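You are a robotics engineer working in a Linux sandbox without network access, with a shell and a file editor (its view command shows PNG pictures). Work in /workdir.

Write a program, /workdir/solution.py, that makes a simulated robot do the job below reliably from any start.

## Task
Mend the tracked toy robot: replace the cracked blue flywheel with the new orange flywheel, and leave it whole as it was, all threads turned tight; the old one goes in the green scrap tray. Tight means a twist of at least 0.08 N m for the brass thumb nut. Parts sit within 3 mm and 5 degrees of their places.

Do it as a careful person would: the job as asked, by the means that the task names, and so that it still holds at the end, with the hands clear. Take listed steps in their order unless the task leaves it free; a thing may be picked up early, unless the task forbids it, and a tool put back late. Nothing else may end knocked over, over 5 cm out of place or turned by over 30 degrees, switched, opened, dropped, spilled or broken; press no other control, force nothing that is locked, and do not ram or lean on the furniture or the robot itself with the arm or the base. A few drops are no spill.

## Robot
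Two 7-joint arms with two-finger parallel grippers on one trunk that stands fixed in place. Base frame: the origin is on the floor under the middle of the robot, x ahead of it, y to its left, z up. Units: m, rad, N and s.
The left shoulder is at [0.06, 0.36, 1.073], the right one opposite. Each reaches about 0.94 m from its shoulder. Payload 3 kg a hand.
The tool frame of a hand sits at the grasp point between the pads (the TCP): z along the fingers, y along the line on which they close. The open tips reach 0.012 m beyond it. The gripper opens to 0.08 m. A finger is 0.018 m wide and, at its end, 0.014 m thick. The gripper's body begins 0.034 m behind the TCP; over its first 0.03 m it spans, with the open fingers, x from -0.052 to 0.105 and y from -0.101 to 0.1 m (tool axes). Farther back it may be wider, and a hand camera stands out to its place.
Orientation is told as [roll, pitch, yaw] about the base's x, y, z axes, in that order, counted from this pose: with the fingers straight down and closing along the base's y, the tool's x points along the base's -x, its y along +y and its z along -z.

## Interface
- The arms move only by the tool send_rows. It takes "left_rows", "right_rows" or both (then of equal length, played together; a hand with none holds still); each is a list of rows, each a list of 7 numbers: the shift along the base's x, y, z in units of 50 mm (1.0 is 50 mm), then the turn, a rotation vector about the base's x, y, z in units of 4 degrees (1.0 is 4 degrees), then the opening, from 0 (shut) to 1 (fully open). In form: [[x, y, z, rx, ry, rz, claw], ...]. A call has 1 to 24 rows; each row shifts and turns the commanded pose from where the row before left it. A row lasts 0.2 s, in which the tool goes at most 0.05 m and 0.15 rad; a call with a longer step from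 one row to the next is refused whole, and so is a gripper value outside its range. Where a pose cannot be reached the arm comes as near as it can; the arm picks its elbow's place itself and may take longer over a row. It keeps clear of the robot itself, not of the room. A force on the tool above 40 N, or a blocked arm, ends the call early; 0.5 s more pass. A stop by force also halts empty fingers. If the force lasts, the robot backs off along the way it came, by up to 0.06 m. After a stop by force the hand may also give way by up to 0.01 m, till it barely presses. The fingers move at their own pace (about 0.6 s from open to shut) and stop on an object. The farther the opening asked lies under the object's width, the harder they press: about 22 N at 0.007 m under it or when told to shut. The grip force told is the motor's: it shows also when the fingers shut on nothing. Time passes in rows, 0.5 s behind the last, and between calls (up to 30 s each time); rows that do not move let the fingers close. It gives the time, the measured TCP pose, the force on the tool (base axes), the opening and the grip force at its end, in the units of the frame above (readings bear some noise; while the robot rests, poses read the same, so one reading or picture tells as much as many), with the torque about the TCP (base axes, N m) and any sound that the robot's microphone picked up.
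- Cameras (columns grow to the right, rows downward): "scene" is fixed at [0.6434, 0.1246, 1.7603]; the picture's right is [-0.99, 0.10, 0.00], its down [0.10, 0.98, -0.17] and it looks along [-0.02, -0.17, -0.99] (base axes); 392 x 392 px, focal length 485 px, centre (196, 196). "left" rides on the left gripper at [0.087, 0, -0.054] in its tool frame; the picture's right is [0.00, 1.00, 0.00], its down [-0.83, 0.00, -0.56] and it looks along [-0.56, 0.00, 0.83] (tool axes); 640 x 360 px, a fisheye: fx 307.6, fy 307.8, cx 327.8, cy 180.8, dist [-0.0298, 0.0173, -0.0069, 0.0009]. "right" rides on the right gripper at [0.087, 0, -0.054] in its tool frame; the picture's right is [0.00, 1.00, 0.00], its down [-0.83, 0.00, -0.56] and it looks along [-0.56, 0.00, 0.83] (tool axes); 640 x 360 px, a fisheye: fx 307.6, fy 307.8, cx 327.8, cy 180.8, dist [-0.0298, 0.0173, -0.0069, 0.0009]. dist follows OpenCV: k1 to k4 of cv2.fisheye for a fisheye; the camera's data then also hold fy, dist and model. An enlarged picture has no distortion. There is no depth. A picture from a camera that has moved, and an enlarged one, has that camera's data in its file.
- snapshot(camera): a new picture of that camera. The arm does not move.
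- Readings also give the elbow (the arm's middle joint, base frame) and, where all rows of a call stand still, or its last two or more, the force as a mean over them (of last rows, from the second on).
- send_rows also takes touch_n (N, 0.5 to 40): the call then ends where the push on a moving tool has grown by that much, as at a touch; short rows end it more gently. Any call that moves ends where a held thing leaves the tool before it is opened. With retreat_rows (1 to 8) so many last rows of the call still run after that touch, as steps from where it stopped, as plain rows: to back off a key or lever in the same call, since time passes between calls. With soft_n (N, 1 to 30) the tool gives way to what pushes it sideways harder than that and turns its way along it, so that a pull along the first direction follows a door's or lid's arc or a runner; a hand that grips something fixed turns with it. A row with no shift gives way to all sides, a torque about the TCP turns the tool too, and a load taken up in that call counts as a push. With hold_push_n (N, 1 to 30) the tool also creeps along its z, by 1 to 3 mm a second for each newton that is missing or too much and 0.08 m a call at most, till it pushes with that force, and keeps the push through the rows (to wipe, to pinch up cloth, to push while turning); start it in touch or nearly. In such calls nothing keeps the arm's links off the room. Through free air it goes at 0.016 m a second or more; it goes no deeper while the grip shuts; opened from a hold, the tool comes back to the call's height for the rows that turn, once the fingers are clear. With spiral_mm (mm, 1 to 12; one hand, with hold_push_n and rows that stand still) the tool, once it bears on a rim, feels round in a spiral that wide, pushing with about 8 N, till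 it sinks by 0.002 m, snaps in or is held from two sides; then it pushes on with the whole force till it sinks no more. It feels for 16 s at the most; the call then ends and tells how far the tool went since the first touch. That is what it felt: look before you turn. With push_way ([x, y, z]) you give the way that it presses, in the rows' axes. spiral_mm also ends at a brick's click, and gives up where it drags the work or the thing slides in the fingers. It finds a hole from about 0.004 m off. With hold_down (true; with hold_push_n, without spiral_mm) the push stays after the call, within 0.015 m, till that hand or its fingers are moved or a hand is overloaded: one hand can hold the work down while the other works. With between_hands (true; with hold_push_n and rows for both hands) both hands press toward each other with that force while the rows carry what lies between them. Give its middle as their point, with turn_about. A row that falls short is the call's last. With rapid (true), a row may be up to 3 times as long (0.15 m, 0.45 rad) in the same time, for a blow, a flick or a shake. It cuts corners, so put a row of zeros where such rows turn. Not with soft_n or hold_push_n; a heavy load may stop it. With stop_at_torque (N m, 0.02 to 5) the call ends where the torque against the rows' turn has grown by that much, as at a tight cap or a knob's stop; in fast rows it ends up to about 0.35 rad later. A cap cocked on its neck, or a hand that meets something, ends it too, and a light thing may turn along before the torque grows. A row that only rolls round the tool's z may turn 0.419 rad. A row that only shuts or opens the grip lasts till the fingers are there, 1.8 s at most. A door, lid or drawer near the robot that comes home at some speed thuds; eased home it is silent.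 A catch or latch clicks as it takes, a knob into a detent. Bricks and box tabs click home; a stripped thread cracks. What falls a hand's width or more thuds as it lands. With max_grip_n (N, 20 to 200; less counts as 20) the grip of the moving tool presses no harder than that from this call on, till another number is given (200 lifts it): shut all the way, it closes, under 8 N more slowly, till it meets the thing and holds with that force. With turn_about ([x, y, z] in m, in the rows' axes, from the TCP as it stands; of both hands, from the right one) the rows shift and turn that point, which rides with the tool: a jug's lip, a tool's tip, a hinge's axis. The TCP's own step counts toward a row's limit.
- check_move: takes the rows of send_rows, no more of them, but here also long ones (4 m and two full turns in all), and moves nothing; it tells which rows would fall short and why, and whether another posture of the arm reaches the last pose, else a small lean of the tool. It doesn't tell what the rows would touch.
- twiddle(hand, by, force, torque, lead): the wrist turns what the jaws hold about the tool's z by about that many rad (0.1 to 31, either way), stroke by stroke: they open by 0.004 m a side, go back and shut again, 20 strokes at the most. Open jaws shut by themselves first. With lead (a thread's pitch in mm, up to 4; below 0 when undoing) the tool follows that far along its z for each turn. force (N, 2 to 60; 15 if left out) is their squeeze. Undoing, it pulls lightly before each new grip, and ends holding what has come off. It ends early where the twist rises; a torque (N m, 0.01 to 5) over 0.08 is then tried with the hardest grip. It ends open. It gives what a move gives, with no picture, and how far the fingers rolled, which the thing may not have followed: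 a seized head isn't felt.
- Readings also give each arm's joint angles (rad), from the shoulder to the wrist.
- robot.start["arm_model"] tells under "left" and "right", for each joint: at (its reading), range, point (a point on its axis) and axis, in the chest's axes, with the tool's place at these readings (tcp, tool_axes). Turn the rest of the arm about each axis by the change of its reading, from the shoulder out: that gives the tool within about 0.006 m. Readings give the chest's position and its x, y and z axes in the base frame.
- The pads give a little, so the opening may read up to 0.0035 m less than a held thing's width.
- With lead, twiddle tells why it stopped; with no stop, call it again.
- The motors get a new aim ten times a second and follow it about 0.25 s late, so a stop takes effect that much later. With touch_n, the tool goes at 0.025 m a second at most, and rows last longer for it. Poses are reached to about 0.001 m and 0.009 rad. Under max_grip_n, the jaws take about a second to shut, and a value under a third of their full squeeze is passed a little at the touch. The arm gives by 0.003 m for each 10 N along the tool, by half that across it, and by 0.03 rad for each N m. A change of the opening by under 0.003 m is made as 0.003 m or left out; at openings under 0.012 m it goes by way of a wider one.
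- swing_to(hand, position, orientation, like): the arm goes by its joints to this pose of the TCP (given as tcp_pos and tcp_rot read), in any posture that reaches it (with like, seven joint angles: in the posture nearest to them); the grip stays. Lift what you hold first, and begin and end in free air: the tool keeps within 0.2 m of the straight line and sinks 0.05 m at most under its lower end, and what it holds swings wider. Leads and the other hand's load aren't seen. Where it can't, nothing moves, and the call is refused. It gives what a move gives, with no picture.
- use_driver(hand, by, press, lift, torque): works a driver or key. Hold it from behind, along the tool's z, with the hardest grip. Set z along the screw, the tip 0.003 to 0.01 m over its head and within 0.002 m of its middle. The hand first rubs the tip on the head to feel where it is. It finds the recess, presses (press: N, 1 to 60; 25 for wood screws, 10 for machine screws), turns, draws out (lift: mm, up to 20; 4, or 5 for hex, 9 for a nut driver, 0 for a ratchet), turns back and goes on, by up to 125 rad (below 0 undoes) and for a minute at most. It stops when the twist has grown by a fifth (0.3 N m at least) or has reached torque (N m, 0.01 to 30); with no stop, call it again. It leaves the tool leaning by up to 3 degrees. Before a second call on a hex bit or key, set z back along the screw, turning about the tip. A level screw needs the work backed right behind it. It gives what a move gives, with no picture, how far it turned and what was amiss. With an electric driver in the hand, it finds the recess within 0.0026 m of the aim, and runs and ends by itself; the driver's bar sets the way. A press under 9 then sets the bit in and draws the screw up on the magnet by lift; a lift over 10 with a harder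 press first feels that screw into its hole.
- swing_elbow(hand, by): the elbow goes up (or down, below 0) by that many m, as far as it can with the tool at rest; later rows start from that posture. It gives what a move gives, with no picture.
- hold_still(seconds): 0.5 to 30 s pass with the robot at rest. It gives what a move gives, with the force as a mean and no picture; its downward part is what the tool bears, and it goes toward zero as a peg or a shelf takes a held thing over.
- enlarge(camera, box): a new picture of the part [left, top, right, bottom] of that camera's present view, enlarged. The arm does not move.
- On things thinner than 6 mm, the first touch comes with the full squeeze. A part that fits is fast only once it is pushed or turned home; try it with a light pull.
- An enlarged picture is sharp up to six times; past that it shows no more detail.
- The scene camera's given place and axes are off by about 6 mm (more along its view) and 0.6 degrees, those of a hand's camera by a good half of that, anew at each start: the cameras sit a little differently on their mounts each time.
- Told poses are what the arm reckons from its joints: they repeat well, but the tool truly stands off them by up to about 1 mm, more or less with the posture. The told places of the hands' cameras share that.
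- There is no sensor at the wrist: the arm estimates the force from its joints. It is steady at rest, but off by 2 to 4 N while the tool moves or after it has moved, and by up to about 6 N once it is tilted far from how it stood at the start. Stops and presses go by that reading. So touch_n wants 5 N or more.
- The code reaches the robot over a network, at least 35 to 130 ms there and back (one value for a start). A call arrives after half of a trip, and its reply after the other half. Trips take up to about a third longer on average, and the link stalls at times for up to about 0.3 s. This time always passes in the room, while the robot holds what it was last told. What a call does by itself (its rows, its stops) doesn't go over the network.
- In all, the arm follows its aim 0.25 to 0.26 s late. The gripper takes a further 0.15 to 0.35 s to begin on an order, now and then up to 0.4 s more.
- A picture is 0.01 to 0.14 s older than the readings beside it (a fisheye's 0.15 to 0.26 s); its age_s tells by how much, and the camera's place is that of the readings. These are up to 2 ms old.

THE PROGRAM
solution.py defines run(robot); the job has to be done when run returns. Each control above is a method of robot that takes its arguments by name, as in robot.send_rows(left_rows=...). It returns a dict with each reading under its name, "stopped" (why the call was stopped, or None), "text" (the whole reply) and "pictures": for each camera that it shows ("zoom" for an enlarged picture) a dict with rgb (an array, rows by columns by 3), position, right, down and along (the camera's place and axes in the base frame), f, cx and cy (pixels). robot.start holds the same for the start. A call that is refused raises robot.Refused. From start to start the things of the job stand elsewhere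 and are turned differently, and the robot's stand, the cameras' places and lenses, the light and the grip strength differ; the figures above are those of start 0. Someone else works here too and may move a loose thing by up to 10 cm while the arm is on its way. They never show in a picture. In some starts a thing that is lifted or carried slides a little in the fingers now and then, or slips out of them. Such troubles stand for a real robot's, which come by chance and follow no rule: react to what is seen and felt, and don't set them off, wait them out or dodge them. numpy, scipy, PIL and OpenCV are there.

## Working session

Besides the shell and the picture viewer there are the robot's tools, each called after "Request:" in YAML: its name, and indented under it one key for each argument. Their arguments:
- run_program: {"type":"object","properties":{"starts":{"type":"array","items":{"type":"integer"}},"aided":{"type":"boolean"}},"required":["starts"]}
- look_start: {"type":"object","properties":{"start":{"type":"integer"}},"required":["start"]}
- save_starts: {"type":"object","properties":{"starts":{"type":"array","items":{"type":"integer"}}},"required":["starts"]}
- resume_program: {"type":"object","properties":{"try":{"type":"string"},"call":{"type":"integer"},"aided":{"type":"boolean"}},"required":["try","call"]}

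Start 0 reads:
time_s: 0.0
left_tcp_pos: [0.5758, 0.19, 1.0803]
left_tcp_rot: [0.0, -0.002, -0.002]
left_force: [0.2, 0.1, 0.0]
left_moment: [-0.02, 0.03, 0.0]
left_finger_gap: 0.0799
left_grasp_force: 0.0
left_joint angles: [0.227, -0.021, 0.093, 2.07, 0.002, 1.091, 0.316]
left_elbow: [0.132, 0.336, 1.391]
right_tcp_pos: [0.486, -0.2865, 1.1281]
right_tcp_rot: [0.0, 0.0, 0.0]
right_force: [0.1, 0.0, -0.1]
right_moment: [0.0, 0.01, 0.0]
right_finger_gap: 0.0799
right_grasp_force: 0.0
right_joint angles: [0.082, -0.391, 0.08, 2.328, 0.033, 1.203, 0.143]
right_elbow: [0.0149, -0.357, 1.397]
chest position: [-0.0, 0.0001, 1.0728]
chest axes: [[1.0, 0.0, 0.0], [0.0, 1.0, 0.0], [0.0, 0.0, 1.0]]
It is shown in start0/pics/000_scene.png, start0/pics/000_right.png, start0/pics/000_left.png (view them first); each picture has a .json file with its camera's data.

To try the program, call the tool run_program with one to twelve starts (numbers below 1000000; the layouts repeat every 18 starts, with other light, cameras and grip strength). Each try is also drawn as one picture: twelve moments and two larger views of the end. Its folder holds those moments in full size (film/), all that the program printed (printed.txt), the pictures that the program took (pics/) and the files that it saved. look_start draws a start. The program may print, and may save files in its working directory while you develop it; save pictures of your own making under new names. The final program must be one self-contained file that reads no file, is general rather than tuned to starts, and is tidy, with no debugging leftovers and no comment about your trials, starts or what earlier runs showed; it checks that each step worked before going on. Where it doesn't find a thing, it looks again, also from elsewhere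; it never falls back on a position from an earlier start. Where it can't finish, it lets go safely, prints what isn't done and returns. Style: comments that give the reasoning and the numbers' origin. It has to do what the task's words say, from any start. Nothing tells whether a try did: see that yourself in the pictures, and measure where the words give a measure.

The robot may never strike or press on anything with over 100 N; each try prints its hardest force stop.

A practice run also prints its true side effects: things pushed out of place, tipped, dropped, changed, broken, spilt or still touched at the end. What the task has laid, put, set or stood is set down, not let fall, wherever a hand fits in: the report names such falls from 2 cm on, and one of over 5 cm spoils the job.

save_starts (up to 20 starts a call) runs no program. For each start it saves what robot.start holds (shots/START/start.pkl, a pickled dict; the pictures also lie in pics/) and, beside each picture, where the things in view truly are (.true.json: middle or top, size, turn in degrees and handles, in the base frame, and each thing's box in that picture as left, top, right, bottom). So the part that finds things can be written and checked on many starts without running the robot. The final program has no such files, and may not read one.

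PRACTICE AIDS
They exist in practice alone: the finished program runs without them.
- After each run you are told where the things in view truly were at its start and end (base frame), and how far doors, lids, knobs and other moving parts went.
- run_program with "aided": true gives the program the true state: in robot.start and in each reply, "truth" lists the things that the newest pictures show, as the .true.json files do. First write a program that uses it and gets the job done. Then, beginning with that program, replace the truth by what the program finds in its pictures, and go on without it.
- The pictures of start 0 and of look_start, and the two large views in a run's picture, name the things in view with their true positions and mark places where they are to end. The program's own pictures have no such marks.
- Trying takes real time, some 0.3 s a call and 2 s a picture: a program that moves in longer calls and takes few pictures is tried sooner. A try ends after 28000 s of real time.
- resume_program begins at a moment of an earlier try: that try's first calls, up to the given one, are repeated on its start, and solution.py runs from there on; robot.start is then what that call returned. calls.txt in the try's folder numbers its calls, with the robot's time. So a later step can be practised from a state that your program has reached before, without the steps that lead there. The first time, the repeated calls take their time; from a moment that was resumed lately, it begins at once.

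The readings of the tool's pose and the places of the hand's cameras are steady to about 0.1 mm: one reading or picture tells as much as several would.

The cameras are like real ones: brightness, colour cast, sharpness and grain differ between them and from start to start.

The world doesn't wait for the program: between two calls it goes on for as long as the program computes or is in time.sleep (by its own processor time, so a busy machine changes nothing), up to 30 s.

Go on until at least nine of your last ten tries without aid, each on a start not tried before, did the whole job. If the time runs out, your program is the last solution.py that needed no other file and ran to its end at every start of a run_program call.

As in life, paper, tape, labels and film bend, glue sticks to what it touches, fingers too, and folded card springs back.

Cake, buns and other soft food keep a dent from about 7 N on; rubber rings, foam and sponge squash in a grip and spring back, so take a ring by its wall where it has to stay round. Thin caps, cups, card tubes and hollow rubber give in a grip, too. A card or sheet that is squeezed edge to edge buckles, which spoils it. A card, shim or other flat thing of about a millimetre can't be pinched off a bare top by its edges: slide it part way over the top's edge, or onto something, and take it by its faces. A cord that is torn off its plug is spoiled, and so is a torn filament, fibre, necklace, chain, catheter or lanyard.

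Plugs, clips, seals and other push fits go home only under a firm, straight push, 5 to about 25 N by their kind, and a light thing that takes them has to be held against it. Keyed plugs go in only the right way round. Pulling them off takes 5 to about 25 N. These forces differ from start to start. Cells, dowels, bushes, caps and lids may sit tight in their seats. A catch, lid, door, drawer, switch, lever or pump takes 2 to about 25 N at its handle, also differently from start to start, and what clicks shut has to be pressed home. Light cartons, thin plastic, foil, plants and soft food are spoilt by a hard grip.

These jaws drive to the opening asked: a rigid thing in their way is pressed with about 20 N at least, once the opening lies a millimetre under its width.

```bash
cd /workdir; ls -laR . | head -50; for f in start0/pics/*.json; do echo $f; cat $f; echo; done; nproc; python3 -c "import cv2, numpy, scipy; print(cv2.__version__, numpy.__version__, scipy.__version__)"
```

```text
.:
total 16
drwxr-xr-x  4 agent agent 4096 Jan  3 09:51 .
drwxr-xr-x 22 root  root  4096 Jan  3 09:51 ..
drwxr-xr-x  2 agent agent 4096 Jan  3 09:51 pics
drwxr-xr-x  3 agent agent 4096 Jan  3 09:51 start0

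./pics:
total 8
drwxr-xr-x 2 agent agent 4096 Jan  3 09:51 .
drwxr-xr-x 4 agent agent 4096 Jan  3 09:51 ..

./start0:
total 12
drwxr-xr-x 3 agent agent 4096 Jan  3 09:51 .
drwxr-xr-x 4 agent agent 4096 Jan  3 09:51 ..
drwxr-xr-x 2 agent agent 4096 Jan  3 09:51 pics

./start0/pics:
total 808
drwxr-xr-x 2 agent agent   4096 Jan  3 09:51 .
drwxr-xr-x 3 agent agent   4096 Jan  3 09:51 ..
-rw-r--r-- 1 agent agent    271 Jan  1  1970 000_left.json
-rw-r--r-- 1 agent agent 295719 Jan  1  1970 000_left.png
-rw-r--r-- 1 agent agent    270 Jan  1  1970 000_right.json
-rw-r--r-- 1 agent agent 266900 Jan  1  1970 000_right.png
-rw-r--r-- 1 agent agent    197 Jan  1  1970 000_scene.json
-rw-r--r-- 1 agent agent 236617 Jan  1  1970 000_scene.png
start0/pics/000_left.json
{"position": [0.4892, 0.1898, 1.1344], "right": [0.0005, 1.0, -0.0], "down": [0.8258, -0.0004, 0.5639], "along": [0.5639, -0.0003, -0.8258], "f": 307.6, "cx": 327.8, "cy": 180.8, "fy": 307.8, "dist": [-0.0298, 0.0173, -0.0069, 0.0009], "model": "fisheye", "age_s": 0.199}
start0/pics/000_right.json
{"position": [0.4002, -0.287, 1.1821], "right": [-0.0015, 1.0, 0.0001], "down": [0.8262, 0.0011, 0.5634], "along": [0.5634, 0.001, -0.8262], "f": 307.6, "cx": 327.8, "cy": 180.8, "fy": 307.8, "dist": [-0.0298, 0.0173, -0.0069, 0.0009], "model": "fisheye", "age_s": 0.18}
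start0/pics/000_scene.json
{"position": [0.6434, 0.1246, 1.7603], "right": [-0.9949, 0.1011, 0.0], "down": [0.0996, 0.9807, -0.1685], "along": [-0.017, -0.1676, -0.9857], "f": 485.0, "cx": 196.0, "cy": 196.0, "age_s": 0.087}
2
4.12.0 2.3.5 1.16.1
```

View /workdir/start0/pics/000_scene.png

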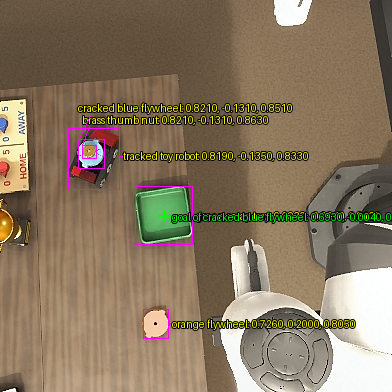

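View /workdir/start0/pics/000_right.png

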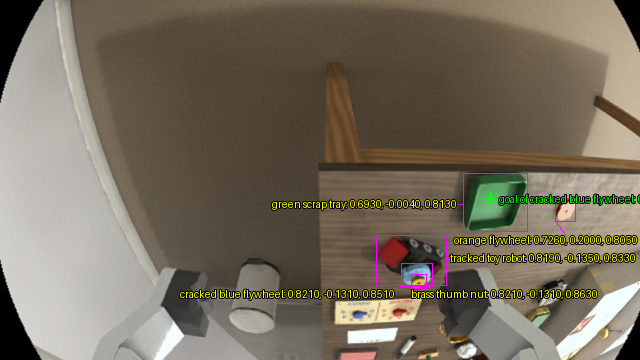

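View /workdir/start0/pics/000_left.png

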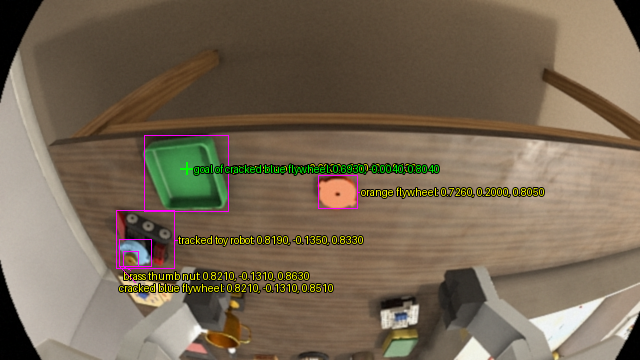

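Request:
save_starts:
  starts: [0,1,2,3,4,5,6,7,8,9,10,11,12,13,14,15,16,17]

```text
shots/0: start.pkl, pics/000_scene.true.json, pics/000_right.true.json, pics/000_left.true.json
shots/1: start.pkl, pics/000_scene.true.json, pics/000_right.true.json, pics/000_left.true.json
shots/2: start.pkl, pics/000_scene.true.json, pics/000_right.true.json, pics/000_left.true.json
shots/3: start.pkl, pics/000_scene.true.json, pics/000_right.true.json, pics/000_left.true.json
shots/4: start.pkl, pics/000_scene.true.json, pics/000_right.true.json, pics/000_left.true.json
shots/5: start.pkl, pics/000_scene.true.json, pics/000_right.true.json, pics/000_left.true.json
shots/6: start.pkl, pics/000_scene.true.json, pics/000_right.true.json, pics/000_left.true.json
shots/7: start.pkl, pics/000_scene.true.json, pics/000_right.true.json, pics/000_left.true.json
shots/8: start.pkl, pics/000_scene.true.json, pics/000_right.true.json, pics/000_left.true.json
shots/9: start.pkl, pics/000_scene.true.json, pics/000_right.true.json, pics/000_left.true.json
shots/10: start.pkl, pics/000_scene.true.json, pics/000_right.true.json, pics/000_left.true.json
shots/11: start.pkl, pics/000_scene.true.json, pics/000_right.true.json, pics/000_left.true.json
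shots/12: start.pkl, pics/000_scene.true.json, pics/000_right.true.json, pics/000_left.true.json
shots/13: start.pkl, pics/000_scene.true.json, pics/000_right.true.json, pics/000_left.true.json
shots/14: start.pkl, pics/000_scene.true.json, pics/000_right.true.json, pics/000_left.true.json
shots/15: start.pkl, pics/000_scene.true.json, pics/000_right.true.json, pics/000_left.true.json
shots/16: start.pkl, pics/000_scene.true.json, pics/000_right.true.json, pics/000_left.true.json
shots/17: start.pkl, pics/000_scene.true.json, pics/000_right.true.json, pics/000_left.true.json
```

```bash
cd /workdir; ls shots/0 shots/0/pics; cat shots/0/pics/000_scene.true.json; echo; python3 -c "
import pickle
d=pickle.load(open('shots/0/start.pkl','rb'))
for k,v in d.items():
    if k=='pictures':
        for c,p in v.items(): print(c,{a:(b if a!='rgb' else b.shape) for a,b in p.items()})
    else: print(k,':',v)
"
```

```text
shots/0:
pics
start.pkl

shots/0/pics:
000_left.json
000_left.png
000_left.true.json
000_right.json
000_right.png
000_right.true.json
000_scene.json
000_scene.png
000_scene.true.json
{"time_s": 0.0, "things": [{"name": "tracked toy robot", "centre": [0.819, -0.135, 0.833], "size": [0.115, 0.069, 0.067], "yaw": -117.0, "tilt": 0, "foot_top_z": [0.8, 0.867], "box": [68, 128, 119, 189]}, {"name": "orange flywheel", "centre": [0.726, 0.2, 0.805], "size": [0.058, 0.048, 0.01], "yaw": 54.0, "tilt": 0, "foot_top_z": [0.8, 0.81], "box": [143, 309, 168, 338]}, {"name": "brass thumb nut", "centre": [0.821, -0.131, 0.863], "size": [0.024, 0.024, 0.014], "yaw": -117.0, "tilt": 0, "foot_top_z": [0.856, 0.87], "box": [82, 145, 96, 158]}, {"name": "cracked blue flywheel", "centre": [0.821, -0.131, 0.851], "size": [0.058, 0.048, 0.01], "yaw": -117.0, "tilt": 0, "foot_top_z": [0.846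, 0.856], "box": [78, 139, 104, 168]}, {"name": "green scrap tray", "top": [0.693, -0.004, 0.804], "size": [0.094, 0.094], "yaw": 94.0}, {"name": "green scrap tray", "centre": [0.693, -0.004, 0.813], "size": [0.1, 0.1, 0.026], "yaw": 94.0, "tilt": 0, "foot_top_z": [0.8, 0.826], "box": [135, 186, 192, 244]}]}
stopped : None
text : time_s: 0.0
left_tcp_pos: [0.5758, 0.19, 1.0803]
left_tcp_rot: [0.0, -0.002, -0.002]
left_force: [0.2, 0.1, 0.0]
left_moment: [-0.02, 0.03, 0.0]
left_finger_gap: 0.0799
left_grasp_force: 0.0
left_joint angles: [0.227, -0.021, 0.093, 2.07, 0.002, 1.091, 0.316]
left_elbow: [0.132, 0.336, 1.391]
right_tcp_pos: [0.486, -0.2865, 1.1281]
right_tcp_rot: [0.0, 0.0, 0.0]
right_force: [0.1, 0.0, -0.1]
right_moment: [0.0, 0.01, 0.0]
right_finger_gap: 0.0799
right_grasp_force: 0.0
right_joint angles: [0.082, -0.391, 0.08, 2.328, 0.033, 1.203, 0.143]
right_elbow: [0.0149, -0.357, 1.397]
chest position: [-0.0, 0.0001, 1.0728]
chest axes: [[1.0, 0.0, 0.0], [0.0, 1.0, 0.0], [0.0, 0.0, 1.0]]
time_s : 0.0
left_tcp_pos : [0.5758, 0.19, 1.0803]
left_tcp_rot : [0.0, -0.002, -0.002]
left_force : [0.2, 0.1, 0.0]
left_moment : [-0.02, 0.03, 0.0]
left_finger_gap : 0.0799
left_grasp_force : 0.0
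left_joint angles : [0.227, -0.021, 0.093, 2.07, 0.002, 1.091, 0.316]
left_elbow : [0.132, 0.336, 1.391]
right_tcp_pos : [0.486, -0.2865, 1.1281]
right_tcp_rot : [0.0, 0.0, 0.0]
right_force : [0.1, 0.0, -0.1]
right_moment : [0.0, 0.01, 0.0]
right_finger_gap : 0.0799
right_grasp_force : 0.0
right_joint angles : [0.082, -0.391, 0.08, 2.328, 0.033, 1.203, 0.143]
right_elbow : [0.0149, -0.357, 1.397]
chest position : [-0.0, 0.0001, 1.0728]
chest axes : [[1.0, 0.0, 0.0], [0.0, 1.0, 0.0], [0.0, 0.0, 1.0]]
scene {'position': array([0.6434, 0.1246, 1.7603]), 'right': array([-0.9949,  0.1011,  0.    ]), 'down': array([ 0.0996,  0.9807, -0.1685]), 'along': array([-0.017 , -0.1676, -0.9857]), 'f': 485.0, 'cx': 196.0, 'cy': 196.0, 'age_s': 0.087, 'rgb': (392, 392, 3)}
right {'position': array([ 0.4002, -0.287 ,  1.1821]), 'right': array([-1.5e-03,  1.0e+00,  1.0e-04]), 'down': array([0.8262, 0.0011, 0.5634]), 'along': array([ 0.5634,  0.001 , -0.8262]), 'f': 307.6, 'cx': 327.8, 'cy': 180.8, 'fy': 307.8, 'dist': array([-0.0298,  0.0173, -0.0069,  0.0009]), 'model': 'fisheye', 'age_s': 0.18, 'rgb': (360, 640, 3)}
left {'position': array([0.4892, 0.1898, 1.1344]), 'right': array([ 5.e-04,  1.e+00, -0.e+00]), 'down': array([ 8.258e-01, -4.000e-04,  5.639e-01]), 'along': array([ 5.639e-01, -3.000e-04, -8.258e-01]), 'f': 307.6, 'cx': 327.8, 'cy': 180.8, 'fy': 307.8, 'dist': array([-0.0298,  0.0173, -0.0069,  0.0009]), 'model': 'fisheye', 'age_s': 0.199, 'rgb': (360, 640, 3)}
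arm_model : {'left': {'at': [0.22619, -0.02059, 0.0918, 2.06944, 0.00192, 1.0917, 0.31625], 'range': [[-2.86234, 2.86234], [-1.72788, 1.72788], [-2.86234, 2.86234], [0.10472, 3.03687], [-2.86234, 2.86234], [-0.57596, 3.12414], [-3.64774, 2.07694]], 'point': [[0.06, 0.36, 0.0], [0.06, 0.36, 0.0], [0.0537, 0.3615, 0.3159], [0.132, 0.3357, 0.3176], [0.492, 0.2173, 0.2142], [0.492, 0.2173, 0.2142], [0.5757, 0.1899, 0.1073]], 'axis': [[0.0, 0.0, -1.0], [0.2243, 0.9745, 0.0], [0.0201, -0.0046, -0.9998], [0.3128, 0.9498, 0.0019], [-0.8436, 0.2769, 0.4601], [0.312, 0.9501, 0.0002], [-0.001, 0.0001, 1.0]], 'slides': [False, False, False, False, False, False, False], 'tcp': [0.5758, 0.1899, 0.0073], 'tool_axes': [[-1.0, 0.0011, -0.001], [0.0011, 1.0, -0.0001], [0.001, -0.0001, -1.0]]}, 'right': {'at': [0.08116, -0.39026, 0.07976, 2.32879, 0.03229, 1.20218, 0.14277], 'range': [[-2.86234, 2.86234], [-1.72788, 1.72788], [-2.86234, 2.86234], [0.10472, 3.03687], [-2.86234, 2.86234], [-0.57596, 3.12414], [-3.64774, 2.07694]], 'point': [[0.06, -0.36, 0.0], [0.06, -0.36, 0.0], [-0.0598, -0.3697, 0.2922], [0.0155, -0.357, 0.3235], [0.399, -0.299, 0.2621], [0.399, -0.299, 0.2621], [0.4861, -0.2864, 0.1551]], 'axis': [[0.0, 0.0, 1.0], [-0.0811, 0.9967, 0.0], [-0.3792, -0.0308, 0.9248], [-0.1543, 0.9876, -0.0303], [0.9233, 0.1332, -0.3603], [-0.1429, 0.9897, -0.0002], [0.0001, -0.0002, -1.0]], 'slides': [False, False, False, False, False, False, False], 'tcp': [0.4861, -0.2864, 0.0551], 'tool_axes': [[-1.0, -0.0006, -0.0001], [-0.0006, 1.0, -0.0002], [0.0001, -0.0002, -1.0]]}}
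```

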